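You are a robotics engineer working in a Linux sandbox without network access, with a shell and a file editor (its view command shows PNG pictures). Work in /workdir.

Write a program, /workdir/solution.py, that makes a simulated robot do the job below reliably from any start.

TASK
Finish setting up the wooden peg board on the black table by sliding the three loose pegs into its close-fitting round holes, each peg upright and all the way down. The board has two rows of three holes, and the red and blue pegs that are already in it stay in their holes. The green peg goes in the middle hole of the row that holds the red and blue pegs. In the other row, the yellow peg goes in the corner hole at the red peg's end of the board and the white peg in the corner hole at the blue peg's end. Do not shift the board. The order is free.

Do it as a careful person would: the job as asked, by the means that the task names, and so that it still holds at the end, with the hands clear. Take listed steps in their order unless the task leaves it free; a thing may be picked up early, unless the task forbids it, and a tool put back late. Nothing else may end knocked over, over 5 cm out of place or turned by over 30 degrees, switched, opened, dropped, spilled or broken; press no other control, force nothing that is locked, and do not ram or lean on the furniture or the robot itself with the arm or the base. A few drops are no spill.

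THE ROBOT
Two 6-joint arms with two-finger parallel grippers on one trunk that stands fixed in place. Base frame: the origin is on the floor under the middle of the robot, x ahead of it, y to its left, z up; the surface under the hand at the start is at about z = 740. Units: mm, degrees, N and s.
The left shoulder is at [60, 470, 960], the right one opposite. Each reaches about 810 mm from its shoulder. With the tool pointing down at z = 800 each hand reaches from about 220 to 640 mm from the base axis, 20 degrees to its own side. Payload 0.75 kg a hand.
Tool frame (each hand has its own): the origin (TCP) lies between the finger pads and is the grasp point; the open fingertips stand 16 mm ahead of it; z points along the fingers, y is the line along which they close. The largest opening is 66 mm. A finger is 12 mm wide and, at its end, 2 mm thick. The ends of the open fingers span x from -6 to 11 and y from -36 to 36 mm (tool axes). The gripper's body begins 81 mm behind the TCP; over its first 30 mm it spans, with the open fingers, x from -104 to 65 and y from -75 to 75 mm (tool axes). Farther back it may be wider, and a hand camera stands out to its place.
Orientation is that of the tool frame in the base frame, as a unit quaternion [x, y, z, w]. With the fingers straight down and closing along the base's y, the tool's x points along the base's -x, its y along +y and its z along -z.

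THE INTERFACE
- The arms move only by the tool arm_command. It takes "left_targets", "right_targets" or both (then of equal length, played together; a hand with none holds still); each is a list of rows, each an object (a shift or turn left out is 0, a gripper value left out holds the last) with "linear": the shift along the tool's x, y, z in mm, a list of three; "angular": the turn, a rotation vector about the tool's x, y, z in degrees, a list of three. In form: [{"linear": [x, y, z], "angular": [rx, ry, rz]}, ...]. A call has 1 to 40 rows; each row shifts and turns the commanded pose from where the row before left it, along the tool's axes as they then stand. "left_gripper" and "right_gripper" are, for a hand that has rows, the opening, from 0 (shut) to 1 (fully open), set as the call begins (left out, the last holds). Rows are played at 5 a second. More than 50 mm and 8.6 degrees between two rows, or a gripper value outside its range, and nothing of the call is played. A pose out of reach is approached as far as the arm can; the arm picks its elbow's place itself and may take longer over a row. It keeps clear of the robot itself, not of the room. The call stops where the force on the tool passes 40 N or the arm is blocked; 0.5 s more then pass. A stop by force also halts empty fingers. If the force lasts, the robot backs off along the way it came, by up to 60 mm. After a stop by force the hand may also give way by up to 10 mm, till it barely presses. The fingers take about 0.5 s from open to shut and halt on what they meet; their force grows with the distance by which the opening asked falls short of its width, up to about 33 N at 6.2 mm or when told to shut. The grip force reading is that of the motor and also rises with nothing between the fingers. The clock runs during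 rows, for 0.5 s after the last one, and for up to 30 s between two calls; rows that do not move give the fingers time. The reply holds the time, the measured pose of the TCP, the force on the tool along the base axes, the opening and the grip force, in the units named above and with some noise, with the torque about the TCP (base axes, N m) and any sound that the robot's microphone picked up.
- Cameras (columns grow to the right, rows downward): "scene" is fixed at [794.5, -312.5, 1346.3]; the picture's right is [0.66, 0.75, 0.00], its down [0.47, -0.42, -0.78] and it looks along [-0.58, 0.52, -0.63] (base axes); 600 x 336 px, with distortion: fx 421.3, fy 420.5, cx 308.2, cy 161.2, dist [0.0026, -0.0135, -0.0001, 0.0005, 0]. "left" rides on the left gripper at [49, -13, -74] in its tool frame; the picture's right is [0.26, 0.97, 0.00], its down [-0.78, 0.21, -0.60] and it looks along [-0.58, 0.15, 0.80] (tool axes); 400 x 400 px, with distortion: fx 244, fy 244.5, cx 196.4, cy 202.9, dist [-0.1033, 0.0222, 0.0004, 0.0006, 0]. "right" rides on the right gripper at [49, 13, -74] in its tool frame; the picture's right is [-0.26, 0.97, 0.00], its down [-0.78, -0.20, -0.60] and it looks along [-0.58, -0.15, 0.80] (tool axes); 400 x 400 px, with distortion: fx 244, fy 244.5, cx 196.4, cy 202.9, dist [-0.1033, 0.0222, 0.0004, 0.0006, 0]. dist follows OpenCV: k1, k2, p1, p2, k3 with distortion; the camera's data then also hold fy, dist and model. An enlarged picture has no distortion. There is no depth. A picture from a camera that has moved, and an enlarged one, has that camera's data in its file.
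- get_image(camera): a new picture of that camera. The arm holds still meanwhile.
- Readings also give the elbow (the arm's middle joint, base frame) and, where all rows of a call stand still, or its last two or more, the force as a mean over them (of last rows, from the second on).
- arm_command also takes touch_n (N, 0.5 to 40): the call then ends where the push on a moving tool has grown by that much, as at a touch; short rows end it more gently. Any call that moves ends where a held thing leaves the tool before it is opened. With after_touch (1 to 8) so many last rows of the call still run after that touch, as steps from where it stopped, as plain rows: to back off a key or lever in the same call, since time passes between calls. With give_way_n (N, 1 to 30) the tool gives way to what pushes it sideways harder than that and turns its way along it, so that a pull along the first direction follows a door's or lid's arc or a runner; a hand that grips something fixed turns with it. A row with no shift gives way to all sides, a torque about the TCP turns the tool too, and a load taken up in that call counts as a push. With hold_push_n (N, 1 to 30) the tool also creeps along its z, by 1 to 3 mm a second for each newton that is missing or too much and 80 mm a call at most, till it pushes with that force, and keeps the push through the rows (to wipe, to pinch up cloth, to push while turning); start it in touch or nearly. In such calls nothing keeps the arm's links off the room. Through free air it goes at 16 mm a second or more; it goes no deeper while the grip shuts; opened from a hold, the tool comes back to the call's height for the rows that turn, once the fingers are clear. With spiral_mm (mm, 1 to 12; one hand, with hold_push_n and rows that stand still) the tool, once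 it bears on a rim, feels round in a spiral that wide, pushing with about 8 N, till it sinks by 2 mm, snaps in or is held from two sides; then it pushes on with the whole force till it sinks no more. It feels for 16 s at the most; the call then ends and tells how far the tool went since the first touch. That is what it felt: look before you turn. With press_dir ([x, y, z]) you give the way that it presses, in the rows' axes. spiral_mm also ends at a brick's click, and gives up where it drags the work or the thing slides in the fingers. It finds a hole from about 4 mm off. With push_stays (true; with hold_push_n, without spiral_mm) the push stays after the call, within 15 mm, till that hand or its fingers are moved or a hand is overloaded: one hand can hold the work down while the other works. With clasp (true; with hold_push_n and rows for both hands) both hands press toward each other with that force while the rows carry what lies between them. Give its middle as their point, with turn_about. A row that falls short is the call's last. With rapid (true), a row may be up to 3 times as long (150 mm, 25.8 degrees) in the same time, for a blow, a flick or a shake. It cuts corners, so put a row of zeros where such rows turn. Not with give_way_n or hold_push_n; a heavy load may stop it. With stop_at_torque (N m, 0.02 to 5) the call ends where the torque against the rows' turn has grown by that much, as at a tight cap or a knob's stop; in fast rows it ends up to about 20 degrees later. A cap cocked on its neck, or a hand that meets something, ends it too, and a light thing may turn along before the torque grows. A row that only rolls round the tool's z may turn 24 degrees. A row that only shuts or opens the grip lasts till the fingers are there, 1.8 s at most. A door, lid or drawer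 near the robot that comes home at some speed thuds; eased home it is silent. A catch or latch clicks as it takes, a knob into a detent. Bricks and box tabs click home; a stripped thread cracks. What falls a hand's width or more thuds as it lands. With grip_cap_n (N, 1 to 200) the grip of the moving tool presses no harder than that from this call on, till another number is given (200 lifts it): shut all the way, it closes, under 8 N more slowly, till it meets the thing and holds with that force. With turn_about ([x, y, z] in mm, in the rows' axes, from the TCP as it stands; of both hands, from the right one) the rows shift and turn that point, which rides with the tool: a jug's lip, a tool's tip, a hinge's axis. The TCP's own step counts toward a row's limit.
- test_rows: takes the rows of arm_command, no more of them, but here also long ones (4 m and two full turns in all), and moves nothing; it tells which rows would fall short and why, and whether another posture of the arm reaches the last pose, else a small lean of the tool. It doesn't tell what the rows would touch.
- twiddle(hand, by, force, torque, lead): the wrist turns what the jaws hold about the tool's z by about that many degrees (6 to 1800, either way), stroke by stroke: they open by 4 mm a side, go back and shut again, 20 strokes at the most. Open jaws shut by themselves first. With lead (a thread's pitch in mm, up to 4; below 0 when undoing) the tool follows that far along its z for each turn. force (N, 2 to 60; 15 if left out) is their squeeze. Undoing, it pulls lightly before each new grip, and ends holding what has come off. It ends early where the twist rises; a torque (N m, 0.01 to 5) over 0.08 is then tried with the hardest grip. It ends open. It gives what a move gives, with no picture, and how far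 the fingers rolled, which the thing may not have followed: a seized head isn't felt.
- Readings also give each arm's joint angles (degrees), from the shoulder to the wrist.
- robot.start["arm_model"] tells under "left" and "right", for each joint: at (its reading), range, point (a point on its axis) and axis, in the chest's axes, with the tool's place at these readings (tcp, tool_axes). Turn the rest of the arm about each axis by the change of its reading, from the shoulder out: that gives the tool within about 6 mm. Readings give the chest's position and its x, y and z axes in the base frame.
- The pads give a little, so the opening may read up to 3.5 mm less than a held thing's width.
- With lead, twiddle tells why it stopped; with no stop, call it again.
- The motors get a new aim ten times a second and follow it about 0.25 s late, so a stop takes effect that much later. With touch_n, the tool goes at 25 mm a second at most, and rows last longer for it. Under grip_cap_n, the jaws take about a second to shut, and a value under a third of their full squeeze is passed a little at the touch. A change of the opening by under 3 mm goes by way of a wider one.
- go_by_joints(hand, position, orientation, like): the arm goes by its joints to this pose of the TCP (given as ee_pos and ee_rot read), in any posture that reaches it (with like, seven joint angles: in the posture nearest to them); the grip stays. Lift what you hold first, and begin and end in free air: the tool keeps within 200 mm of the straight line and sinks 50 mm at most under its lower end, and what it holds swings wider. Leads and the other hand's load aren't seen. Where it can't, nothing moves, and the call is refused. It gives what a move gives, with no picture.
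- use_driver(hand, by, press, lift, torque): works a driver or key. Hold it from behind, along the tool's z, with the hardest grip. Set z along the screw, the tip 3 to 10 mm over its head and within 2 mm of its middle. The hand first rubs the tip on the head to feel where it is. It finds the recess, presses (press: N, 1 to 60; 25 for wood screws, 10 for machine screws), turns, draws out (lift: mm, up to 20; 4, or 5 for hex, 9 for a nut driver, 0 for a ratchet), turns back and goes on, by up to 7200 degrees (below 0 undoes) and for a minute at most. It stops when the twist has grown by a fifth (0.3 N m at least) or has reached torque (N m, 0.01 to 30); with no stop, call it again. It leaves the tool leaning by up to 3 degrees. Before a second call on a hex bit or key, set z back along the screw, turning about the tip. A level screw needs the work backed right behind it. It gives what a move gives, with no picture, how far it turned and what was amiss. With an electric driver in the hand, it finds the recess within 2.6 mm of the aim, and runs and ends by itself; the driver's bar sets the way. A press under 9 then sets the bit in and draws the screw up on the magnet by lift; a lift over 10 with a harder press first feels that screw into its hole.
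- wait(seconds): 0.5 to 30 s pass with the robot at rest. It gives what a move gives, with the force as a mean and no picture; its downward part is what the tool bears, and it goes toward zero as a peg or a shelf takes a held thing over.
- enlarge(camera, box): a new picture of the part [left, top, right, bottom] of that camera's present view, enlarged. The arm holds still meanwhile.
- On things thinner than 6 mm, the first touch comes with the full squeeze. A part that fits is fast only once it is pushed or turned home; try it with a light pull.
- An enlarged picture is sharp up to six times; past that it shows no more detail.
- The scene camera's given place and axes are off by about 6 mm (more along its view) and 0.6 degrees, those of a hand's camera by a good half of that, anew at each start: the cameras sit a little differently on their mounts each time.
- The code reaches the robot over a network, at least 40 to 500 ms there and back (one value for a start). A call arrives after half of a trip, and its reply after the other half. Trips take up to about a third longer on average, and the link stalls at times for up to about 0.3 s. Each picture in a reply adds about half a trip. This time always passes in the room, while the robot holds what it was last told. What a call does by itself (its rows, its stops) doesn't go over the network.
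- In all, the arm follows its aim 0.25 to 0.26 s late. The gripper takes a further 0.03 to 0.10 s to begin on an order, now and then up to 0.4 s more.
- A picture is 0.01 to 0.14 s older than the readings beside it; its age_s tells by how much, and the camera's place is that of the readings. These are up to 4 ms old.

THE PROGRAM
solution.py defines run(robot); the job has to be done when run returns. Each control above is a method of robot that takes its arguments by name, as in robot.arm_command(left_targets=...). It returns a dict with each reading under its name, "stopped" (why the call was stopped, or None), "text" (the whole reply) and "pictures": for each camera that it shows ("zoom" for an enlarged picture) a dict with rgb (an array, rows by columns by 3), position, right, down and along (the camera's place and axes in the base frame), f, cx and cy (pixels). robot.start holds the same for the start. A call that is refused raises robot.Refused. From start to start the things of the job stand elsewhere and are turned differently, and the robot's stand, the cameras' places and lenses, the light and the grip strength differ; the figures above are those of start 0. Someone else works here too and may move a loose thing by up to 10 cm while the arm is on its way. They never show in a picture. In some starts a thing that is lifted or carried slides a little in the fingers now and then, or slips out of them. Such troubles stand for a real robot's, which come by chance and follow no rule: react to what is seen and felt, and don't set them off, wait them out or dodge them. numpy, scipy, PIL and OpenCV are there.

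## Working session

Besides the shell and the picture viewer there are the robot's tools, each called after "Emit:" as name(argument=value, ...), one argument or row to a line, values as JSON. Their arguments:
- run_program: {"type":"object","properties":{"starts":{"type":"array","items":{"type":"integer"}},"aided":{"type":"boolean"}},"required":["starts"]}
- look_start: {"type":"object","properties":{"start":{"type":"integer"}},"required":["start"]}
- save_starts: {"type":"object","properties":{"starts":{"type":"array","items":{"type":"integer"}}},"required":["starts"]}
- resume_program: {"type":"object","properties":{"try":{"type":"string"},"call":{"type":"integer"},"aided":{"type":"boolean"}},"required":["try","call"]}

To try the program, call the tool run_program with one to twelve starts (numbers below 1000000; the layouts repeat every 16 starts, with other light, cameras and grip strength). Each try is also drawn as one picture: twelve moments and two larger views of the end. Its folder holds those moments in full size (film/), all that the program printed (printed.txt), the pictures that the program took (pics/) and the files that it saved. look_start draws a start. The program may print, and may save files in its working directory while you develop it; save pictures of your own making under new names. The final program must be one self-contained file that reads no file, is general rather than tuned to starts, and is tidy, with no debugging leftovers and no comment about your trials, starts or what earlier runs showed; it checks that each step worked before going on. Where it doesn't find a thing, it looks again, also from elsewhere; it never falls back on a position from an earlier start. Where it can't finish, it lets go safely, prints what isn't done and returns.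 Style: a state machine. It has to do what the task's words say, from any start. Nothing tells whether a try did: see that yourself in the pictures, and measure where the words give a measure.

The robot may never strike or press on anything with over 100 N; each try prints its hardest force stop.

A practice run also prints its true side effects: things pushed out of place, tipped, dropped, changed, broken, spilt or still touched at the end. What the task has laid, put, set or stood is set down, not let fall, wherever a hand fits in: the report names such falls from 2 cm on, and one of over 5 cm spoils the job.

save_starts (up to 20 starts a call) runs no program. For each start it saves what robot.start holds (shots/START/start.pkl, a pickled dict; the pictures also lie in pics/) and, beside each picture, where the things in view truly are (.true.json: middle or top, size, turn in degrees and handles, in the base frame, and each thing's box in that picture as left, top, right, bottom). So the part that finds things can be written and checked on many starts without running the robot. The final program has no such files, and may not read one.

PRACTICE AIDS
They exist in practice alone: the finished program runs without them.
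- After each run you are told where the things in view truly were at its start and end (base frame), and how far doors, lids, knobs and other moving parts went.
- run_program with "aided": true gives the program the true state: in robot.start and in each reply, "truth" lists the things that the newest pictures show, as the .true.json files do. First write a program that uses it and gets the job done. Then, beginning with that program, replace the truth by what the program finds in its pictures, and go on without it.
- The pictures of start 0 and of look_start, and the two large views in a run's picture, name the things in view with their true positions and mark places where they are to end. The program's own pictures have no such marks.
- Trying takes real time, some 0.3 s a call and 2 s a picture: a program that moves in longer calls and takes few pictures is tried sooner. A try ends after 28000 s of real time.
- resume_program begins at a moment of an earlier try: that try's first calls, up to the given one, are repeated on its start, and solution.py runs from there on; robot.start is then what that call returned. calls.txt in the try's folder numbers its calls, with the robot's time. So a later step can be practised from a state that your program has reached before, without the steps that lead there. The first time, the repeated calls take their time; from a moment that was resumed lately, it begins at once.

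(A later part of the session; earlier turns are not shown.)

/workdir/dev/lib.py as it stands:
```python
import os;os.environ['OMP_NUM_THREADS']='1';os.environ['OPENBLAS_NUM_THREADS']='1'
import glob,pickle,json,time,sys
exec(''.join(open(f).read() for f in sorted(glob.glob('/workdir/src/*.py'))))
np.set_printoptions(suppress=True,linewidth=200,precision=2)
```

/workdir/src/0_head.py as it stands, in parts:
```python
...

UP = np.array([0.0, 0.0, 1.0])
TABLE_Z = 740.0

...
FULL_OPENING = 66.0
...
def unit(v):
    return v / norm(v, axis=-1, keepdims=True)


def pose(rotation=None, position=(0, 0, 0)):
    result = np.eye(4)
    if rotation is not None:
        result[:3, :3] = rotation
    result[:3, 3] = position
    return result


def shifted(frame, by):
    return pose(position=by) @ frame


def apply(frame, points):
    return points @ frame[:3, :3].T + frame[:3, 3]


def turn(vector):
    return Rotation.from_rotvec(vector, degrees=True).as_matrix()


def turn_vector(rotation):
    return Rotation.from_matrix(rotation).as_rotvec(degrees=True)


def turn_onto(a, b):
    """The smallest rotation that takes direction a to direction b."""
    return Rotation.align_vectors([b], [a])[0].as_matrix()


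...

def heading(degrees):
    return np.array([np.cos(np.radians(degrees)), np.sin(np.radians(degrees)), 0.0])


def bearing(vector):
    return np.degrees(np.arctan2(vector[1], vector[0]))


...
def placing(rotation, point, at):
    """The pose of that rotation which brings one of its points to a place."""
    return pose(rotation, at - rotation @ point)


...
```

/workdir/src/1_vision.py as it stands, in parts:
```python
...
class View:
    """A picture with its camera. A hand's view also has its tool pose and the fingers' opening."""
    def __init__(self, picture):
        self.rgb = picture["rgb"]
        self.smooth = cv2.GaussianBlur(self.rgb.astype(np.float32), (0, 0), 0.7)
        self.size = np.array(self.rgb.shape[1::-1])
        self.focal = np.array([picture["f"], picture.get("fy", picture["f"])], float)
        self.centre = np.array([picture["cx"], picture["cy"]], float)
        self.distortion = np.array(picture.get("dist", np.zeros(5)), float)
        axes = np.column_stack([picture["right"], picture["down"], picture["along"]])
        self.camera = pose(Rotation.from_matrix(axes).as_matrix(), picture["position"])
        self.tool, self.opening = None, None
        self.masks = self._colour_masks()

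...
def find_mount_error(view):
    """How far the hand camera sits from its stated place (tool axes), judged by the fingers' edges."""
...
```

View /workdir/dev/b.png

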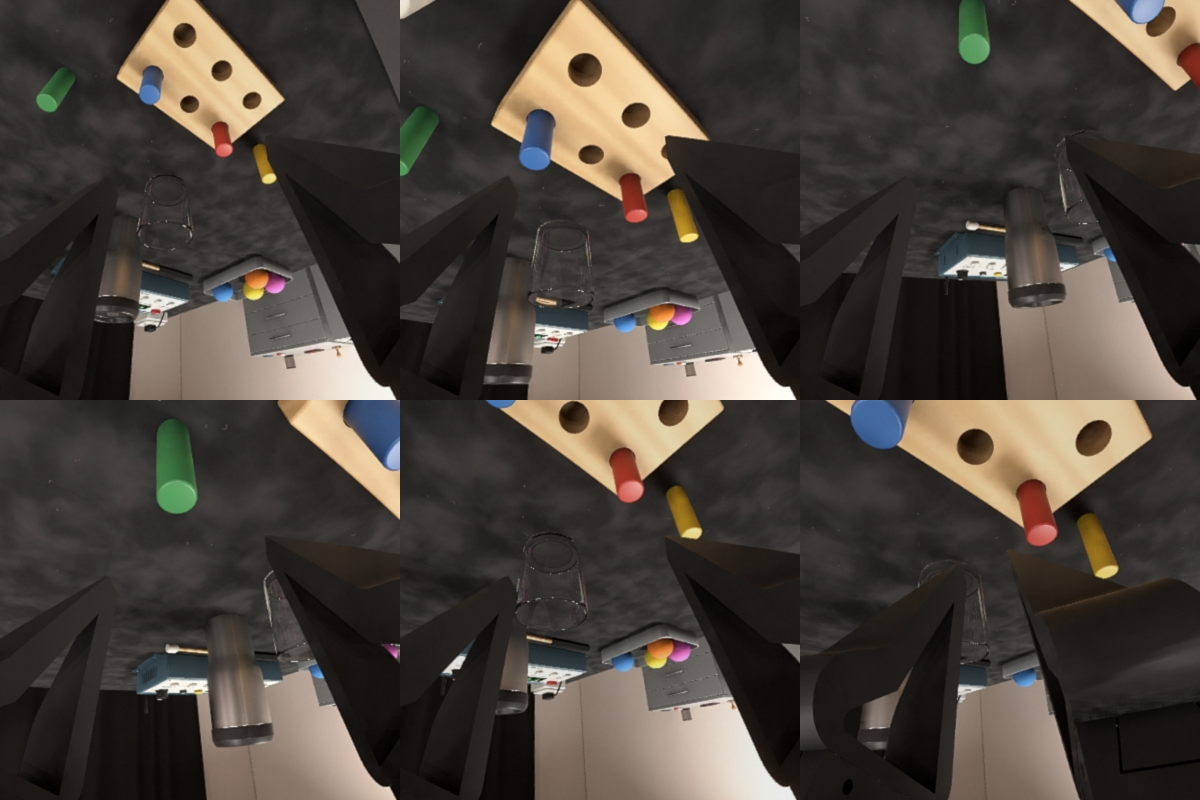

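```bash
cd /workdir && cat > dev/q1.py <<'EOF'
exec(open('/workdir/dev/lib.py').read())
d=pickle.load(open('shots/0/start.pkl','rb'))
print(d['arm_model']['right']); print({k:v for k,v in d['pictures']['right'].items() if k!='rgb'})
for s in range(16):
    th=json.load(open(f'/workdir/shots/{s}/pics/000_scene.true.json'))['things']
    for c in('left','right'): th+= [t for t in json.load(open(f'/workdir/shots/{s}/pics/000_{c}.true.json'))['things'] if t['name']!='wooden peg' and t['name'] not in [x['name'] for x in th]]
    pegs=np.array([t['centre'] for t in th if t['name']=='wooden peg' and t['centre'][2]<773]);B=np.array([t['centre'] for t in th if t['name']=='peg board'][0])
    o=[]
    for t in th:
        if 'centre' in t and t['name'] not in('wooden peg','peg board'):
            dd=norm(pegs[:,:2]-t['centre'][:2],axis=1).min();db=norm(B[:2]+[24,0]-t['centre'][:2])
            if min(dd,db)<230:o.append(f"{t['name']} {t['centre'][:2]} p{dd:.0f} h{db:.0f}")
    print(s,B[:2],pegs[:,:2].tolist(),o)
EOF
python3 dev/q1.py
```

```text
{'at': [53.64, 25.2, 0.0, 62.77, 0.04, 92.86, 53.53], 'range': [[-175.0, 175.0], [-104.0, 70.0], [0.0, 0.0], [2.0, 178.0], [-175.0, 175.0], [-105.0, 126.0], [-175.0, 175.0]], 'point': [[60.0, -470.0, -48.1], [60.0, -470.0, 0.0], [60.0, -470.0, 0.0], [167.7, -323.7, 246.1], [286.2, -162.8, 253.1], [345.4, -82.3, 256.7], [344.5, -83.5, 151.9]], 'axis': [[0.0, 0.0, 1.0], [-0.8053, 0.5929, 0.0], [0.0, 0.0, 0.0], [-0.8053, 0.5929, 0.0], [0.5925, 0.8048, 0.0353], [-0.8053, 0.5928, 0.0007], [-0.0092, -0.0113, -0.9999]], 'slides': [False, False, False, False, False, False, False], 'tcp': [343.7, -84.6, 57.0], 'tool_axes': [[-1.0, -0.001, 0.0084], [-0.0011, 0.9999, -0.0113], [-0.0084, -0.0113, -0.9999]]}
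{'position': array([ 295.2,  -71.5, 1091.2]), 'right': array([ 0.25,  0.97, -0.01]), 'down': array([ 0.78, -0.2 ,  0.59]), 'along': array([ 0.57, -0.16, -0.81]), 'f': 244.0, 'cx': 196.4, 'cy': 202.9, 'fy': 244.5, 'dist': array([-0.1 ,  0.02,  0.  ,  0.  ,  0.  ]), 'model': 'radial', 'age_s': 0.013}
0 [424.  50.] [[518.0, -67.0], [444.0, 180.0], [416.0, -88.0]] ['tumbler [595.0, 130.0] p159 h167']
1 [330. 114.] [[419.0, 27.0], [350.0, 244.0], [288.0, -39.0]] ['tumbler [595.0, 80.0] p184 h243']
2 [330.  95.] [[467.0, -34.0], [350.0, 225.0], [294.0, -59.0]] ['tumbler [595.0, 80.0] p171 h241']
3 [280.  70.] [[433.0, -97.0], [300.0, 200.0], [282.0, -147.0]] ['tumbler [545.0, 30.0] p169 h244']
4 [380. -84.] [[490.0, -180.0], [400.0, 46.0], [378.0, -347.0]] []
5 [330.  71.] [[461.0, -72.0], [350.0, 201.0], [332.0, -37.0]] ['tumbler [595.0, 80.0] p203 h241']
6 [280.  45.] [[338.0, -146.0], [300.0, 175.0], [257.0, -199.0]] []
7 [330.  40.] [[408.0, -194.0], [350.0, 170.0], [289.0, -81.0]] []
8 [330. 169.] [[479.0, 35.0], [350.0, 299.0], [305.0, 48.0]] ['tumbler [595.0, 130.0] p150 h244']
9 [330.  38.] [[459.0, -62.0], [350.0, 168.0], [326.0, -206.0]] ['tumbler [595.0, 80.0] p197 h245']
10 [339.   0.] [[429.0, -125.0], [359.0, 130.0], [283.0, -153.0]] ['tumbler [545.0, 80.0] p193 h199']
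11 [426.   0.] [[543.0, -182.0], [446.0, 130.0], [421.0, -143.0]] ['tumbler [595.0, 80.0] p157 h166']
12 [380.  42.] [[517.0, -56.0], [400.0, 172.0], [367.0, -173.0]] ['tumbler [645.0, 80.0] p187 h244']
13 [416. -50.] [[563.0, -216.0], [436.0, 80.0], [388.0, -295.0]] ['tumbler [645.0, 30.0] p215 h220']
14 [361.  50.] [[511.0, -33.0], [381.0, 180.0], [328.0, -84.0]] ['tumbler [595.0, 130.0] p183 h225']
15 [280.   5.] [[394.0, -145.0], [300.0, 135.0], [245.0, -136.0]] []
```

```bash
cd /workdir && python3 - <<'EOF'
import re
p='src/0_head.py';s=open(p).read()
s=s.replace('''    return Rotation.from_rotvec(vector, degrees=True).as_matrix()
''','''    return cv2.Rodrigues(np.radians(np.array(vector, float)))[0]
''')
s=s.replace('''def turn_onto(a, b):''','''def squared_up(columns):
    """The rotation whose axes are nearest to these."""
    return Rotation.from_matrix(np.column_stack(columns)).as_matrix()


def turn_onto(a, b):''')
s=s.replace('''UP = np.array([0.0, 0.0, 1.0])
''','''ORIGIN, UP = np.zeros(3), np.array([0.0, 0.0, 1.0])
''')
open(p,'w').write(s)
p='src/1_vision.py';s=open(p).read()
s=s.replace('''        axes = np.column_stack([picture["right"], picture["down"], picture["along"]])
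        self.camera = pose(Rotation.from_matrix(axes).as_matrix(), picture["position"])
''','''        self.camera = pose(squared_up([picture[axis] for axis in ("right", "down", "along")]), picture["position"])
''')
open(p,'w').write(s)
EOF
cat > src/2_arm.py <<'EOF'


# ---------------------------------------------------------------- arm

class Interrupted(Exception):
    """A move was refused or stopped."""


class Chain:
    """One arm's kinematics: waist, shoulder, elbow, forearm roll, wrist pitch and wrist roll."""

    JOINTS = [0, 1, 3, 4, 5, 6]

    def __init__(self, start, side):
        model = start["arm_model"][side]
        chest = pose(squared_up(start["chest axes"]), start["chest position"])
        self.rest = np.array(model["at"])[self.JOINTS]
        self.limits = np.array(model["range"])[self.JOINTS]
        self.points = apply(chest, np.array(model["point"])[self.JOINTS])
        self.axes = unit(np.array(model["axis"])[self.JOINTS] @ chest[:3, :3].T)
        self.tool = chest @ pose(squared_up(model["tool_axes"]), model["tcp"])
        self.shoulder, elbow, self.wrist = self.points[[1, 2, 4]]
        self.length = norm(elbow - self.shoulder) + norm(self.wrist - elbow)
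        self.wrist_in_tool = apply(inv(self.tool), self.wrist)

    def forward(self, joints, point=ORIGIN):
        """The tool's pose, and how one of its points shifts and it turns for a degree of each joint."""
        frame, axes, pivots = np.eye(4), np.zeros((6, 3)), np.zeros((6, 3))
        for i, change in enumerate(joints - self.rest):
            axes[i], pivots[i] = frame[:3, :3] @ self.axes[i], apply(frame, self.points[i])
            frame = frame @ placing(turn(change * self.axes[i]), self.points[i], self.points[i])
        tool = frame @ self.tool
        return tool, np.hstack([np.radians(np.cross(axes, apply(tool, point) - pivots)), axes]).T

    def solve(self, tool, joints):
        """The joint angles for a pose, sought from `joints` on."""
        for _ in range(30):
            here, slopes = self.forward(joints, self.wrist_in_tool)
            error = difference(tool, here, self.wrist_in_tool)
            if norm(error) < 0.01:
                break
            step = np.linalg.solve(slopes.T @ slopes + 1e-3 * np.eye(6), slopes.T @ error)
            joints = joints + step * min(1, 25 / np.abs(step).max())
        return joints

    def spare_reach(self, tool):
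        return self.length - norm(apply(tool, self.wrist_in_tool) - self.shoulder)

    def posture(self, tool):
        """Joint angles for a pose, with the wrist well bent and no joint near its limit, or None."""
        if self.spare_reach(tool) < 2:
            return None
        swing = bearing(apply(tool, self.wrist_in_tool) - self.shoulder) - bearing(self.wrist - self.shoulder)
        waist = self.rest[0] + wrapped(swing)
        joints = self.solve(tool, np.array([waist, 35, 50, 0, 80, wrapped(waist - bearing(tool[:3, 1]) + 90)]))
        joints[[3, 5]] = wrapped(joints[[3, 5]])
        inside = np.all((joints > self.limits[:, 0] + 4) & (joints < self.limits[:, 1] - 4))
        reached = norm(difference(tool, self.forward(joints)[0])) < 0.5
        return joints if inside and reached and joints[4] > 20 and abs(joints[3]) < 120 else None


class Arm:
    """An arm whose soft joints stay put till their aim has crossed a play, and whose hand truly points
    a few degrees off its reading. Poses given to it and taken from it are the corrected ones."""

    PLAY = np.array([0.17, 1.0, 0.45, 0.1, 0.15, 0.15])
    WEIGHTS = np.array([1.0, 1.0, 0.4, 0.7, 0.7, 0.2])
    STILL = {"linear": [0.0, 0.0, 0.0]}

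    def __init__(self, robot, side):
        self.robot, self.side = robot, side
        self.chain = Chain(robot.start, side)
        self.twist, self.rise = np.eye(4), 0.0
        self._read(robot.start)
        self.aim, self.slack = self.joints.copy(), np.zeros(6)
        view = View(robot.start["pictures"][side])
        view.tool, view.opening = self.reading, FULL_OPENING
        self.stated_mount = inv(self.reading) @ view.camera
        self.mount = shifted(self.stated_mount, find_mount_error(view))

    def _read(self, reply):
        rotation = Rotation.from_quat(reply[f"{self.side}_ee_rot"]).as_matrix()
        self.reading = pose(rotation, reply[f"{self.side}_ee_pos"])
        self.joints = self.chain.solve(self.reading, np.array(reply[f"{self.side}_joint angles"])[Chain.JOINTS])
        self.opening = reply[f"{self.side}_grip_width"]

    def corrected(self, reading):
        return shifted(reading @ self.twist, self.rise * UP)

    def as_read(self, tool):
        return shifted(tool, -self.rise * UP) @ inv(self.twist)

    @property
    def tool(self):
        return self.corrected(self.reading)

    def look(self):
        view = View(self.robot.get_image(camera=self.side)["pictures"][self.side])
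        view.tool, view.opening = self.corrected(view.camera @ inv(self.stated_mount)), self.opening
        view.camera = view.tool @ self.mount
        return view

    def level(self, view, frame, z):
        """Learn the hand's error from a frame in the view that truly is upright and at height z.
        Corrects the view, and returns the corrected frame."""
        reading, seen = self.as_read(view.tool), inv(view.tool) @ frame
        rotation = view.tool[:3, :3]
        self.twist = self.twist @ pose(rotation.T @ turn_onto(frame[:3, 2], UP) @ rotation)
        self.rise += z - (self.corrected(reading) @ seen)[2, 3]
        view.tool = self.corrected(reading)
        view.camera = view.tool @ self.mount
        return view.tool @ seen

    def _play(self, aims, still=1, **options):
        """Lead the aim through these joint angles."""
        tools = [self.chain.forward(aim)[0] for aim in [self.aim, *aims]]
        steps = [inv(a) @ b for a, b in zip(tools, tools[1:])]
        rows = [{"linear": step[:3, 3].tolist(), "angular": turn_vector(step[:3, :3]).tolist()} for step in steps]
        rows += [self.STILL] * still
        before = self.aim - self.joints
        for first in range(0, len(rows), 40):
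            try:
                reply = self.robot.arm_command(**{f"{self.side}_targets": rows[first:first + 40]}, **options)
            except self.robot.Refused as refusal:
                raise Interrupted(str(refusal)) from refusal
            self._read(reply)
            if reply["stopped"]:
                self.aim, self.slack = self.joints.copy(), np.zeros(6)
                raise Interrupted(reply["stopped"])
        self.aim = aims[-1] if aims else self.aim
        self.slack = np.clip(self.slack + self.aim - self.joints - before, -self.PLAY, self.PLAY)

    def set_opening(self, width):
        self._play([], still=4, **{f"{self.side}_gripper": width / FULL_OPENING})

    def travel(self, goal, point=ORIGIN, stride=25.0):
        """Bring a point of the tool straight to its place in the goal, `stride` mm a row at most."""
        goal = self.as_read(goal)
        last = self.chain.posture(goal)
        last = self.chain.solve(goal, self.joints) if last is None else last
        start, end = apply(self.reading, point), apply(goal, point)
        swing = norm(turn_vector(goal[:3, :3] @ self.reading[:3, :3].T)) + np.abs(last - self.joints).max()
        count = int(np.ceil(max(norm(end - start) / stride, swing / 7, 1)))
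        joints, slack, aims = self.joints, self.slack, []
        for share in np.arange(1, count + 1) / count:
            between = self.joints + share * (last - self.joints)
            rotation = self.chain.forward(between)[0][:3, :3]
            following = self.chain.solve(placing(rotation, point, start + share * (end - start)), between)
            slack = np.clip(slack + 4 * (following - joints), -self.PLAY, self.PLAY)
            joints = following
            aims.append(self.aim + joints - self.joints + slack - self.slack)
        self._play(aims)

    def nudge(self, goal, point=ORIGIN, weights=WEIGHTS):
        """One small step toward the goal. A large joint is left alone where the wrist can do nearly as
        well, all the more if it would have to cross its play."""
        slopes = self.chain.forward(self.joints, point)[1]
        error = weights * difference(goal, self.tool, point)
        levers = norm(slopes[:3], axis=0)
        choices = []
        for large in itertools.product((False, True), repeat=3):
            used, step = np.array([*large, True, True, True]), np.zeros(6)
            step[used] = np.linalg.lstsq((weights[:, None] * slopes)[:, used], error, rcond=0.005)[0]
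            crossing = np.where(np.abs(step) > 0.03, np.sign(step) * self.PLAY - self.slack, 0)
            effort = (0.15 + 0.06 * np.abs(crossing) * levers)[:3][used[:3]]
            miss = error - weights * (slopes @ step)
            choices.append((miss @ miss + effort @ effort, step + crossing))
        step = min(choices, key=lambda choice: choice[0])[1]
        self._play([self.aim + step * min(1, 4 / max(np.abs(step).max(), 1e-9))])

    def settle(self, goal, point=ORIGIN, across=1.0, height=3.0):
        """Step toward the goal till the point is that near to its place. Tells whether it is."""
        for _ in range(10):
            error = difference(goal, self.tool, point)
            if norm(error[:2]) < across and abs(error[2]) < height and norm(error[3:]) < 2:
                return True
            self.nudge(goal, point)
        return False

    def rise_by(self, height, point=ORIGIN):
        """Go straight up, gently till the shoulder has taken up its play."""
        start = self.tool
        for _ in range(8):
            risen = (self.tool - start)[2, 3]
            if risen > 3:
                break
            self.nudge(shifted(start, (risen + 5) * UP), point, np.array([1, 1, 1, 1, 1, 0.3]))
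        if height > (self.tool - start)[2, 3] + 2:
            self.travel(shifted(start, height * UP), point, stride=12)

    def lower(self, goal, point, beyond):
        """Go down the vertical through the goal, in short steps, till the tool is held up or `beyond` mm
        below it. Returns how far above the goal it ended."""
        def above():
            return -difference(goal, self.tool, point)[2]

        step, held = 3.0, 0
        while above() > -beyond and held < (2 if above() < 5 else 3):
            before = above()
            self.nudge(shifted(goal, (before - step) * UP), point, np.array([1, 1, 1, 0.7, 0.7, 0.2]))
            held = held + 1 if before - above() < step / 3 else 0
        return above()

    def ease_off(self):
        """Take the shoulder's push away without moving it."""
        self._play([self.aim - [0, self.PLAY[1], 0, 0, 0, 0]])
EOF
python3 - <<'EOF'
p='/workdir/src/0_head.py';s=open(p).read()
s=s.replace('''def turn_onto(a, b):''','''def difference(goal, frame, point=ORIGIN):
    """The shift of a frame's point and the turn that bring it to the goal, in base axes."""
    return np.append(apply(goal, point) - apply(frame, point), turn_vector(goal[:3, :3] @ frame[:3, :3].T))


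def turn_onto(a, b):''')
s=s.replace('''def heading(degrees):''','''def wrapped(degrees):
    return (degrees + 180) % 360 - 180


def heading(degrees):''')
open(p,'w').write(s)
EOF
```

```text
(no output)
```

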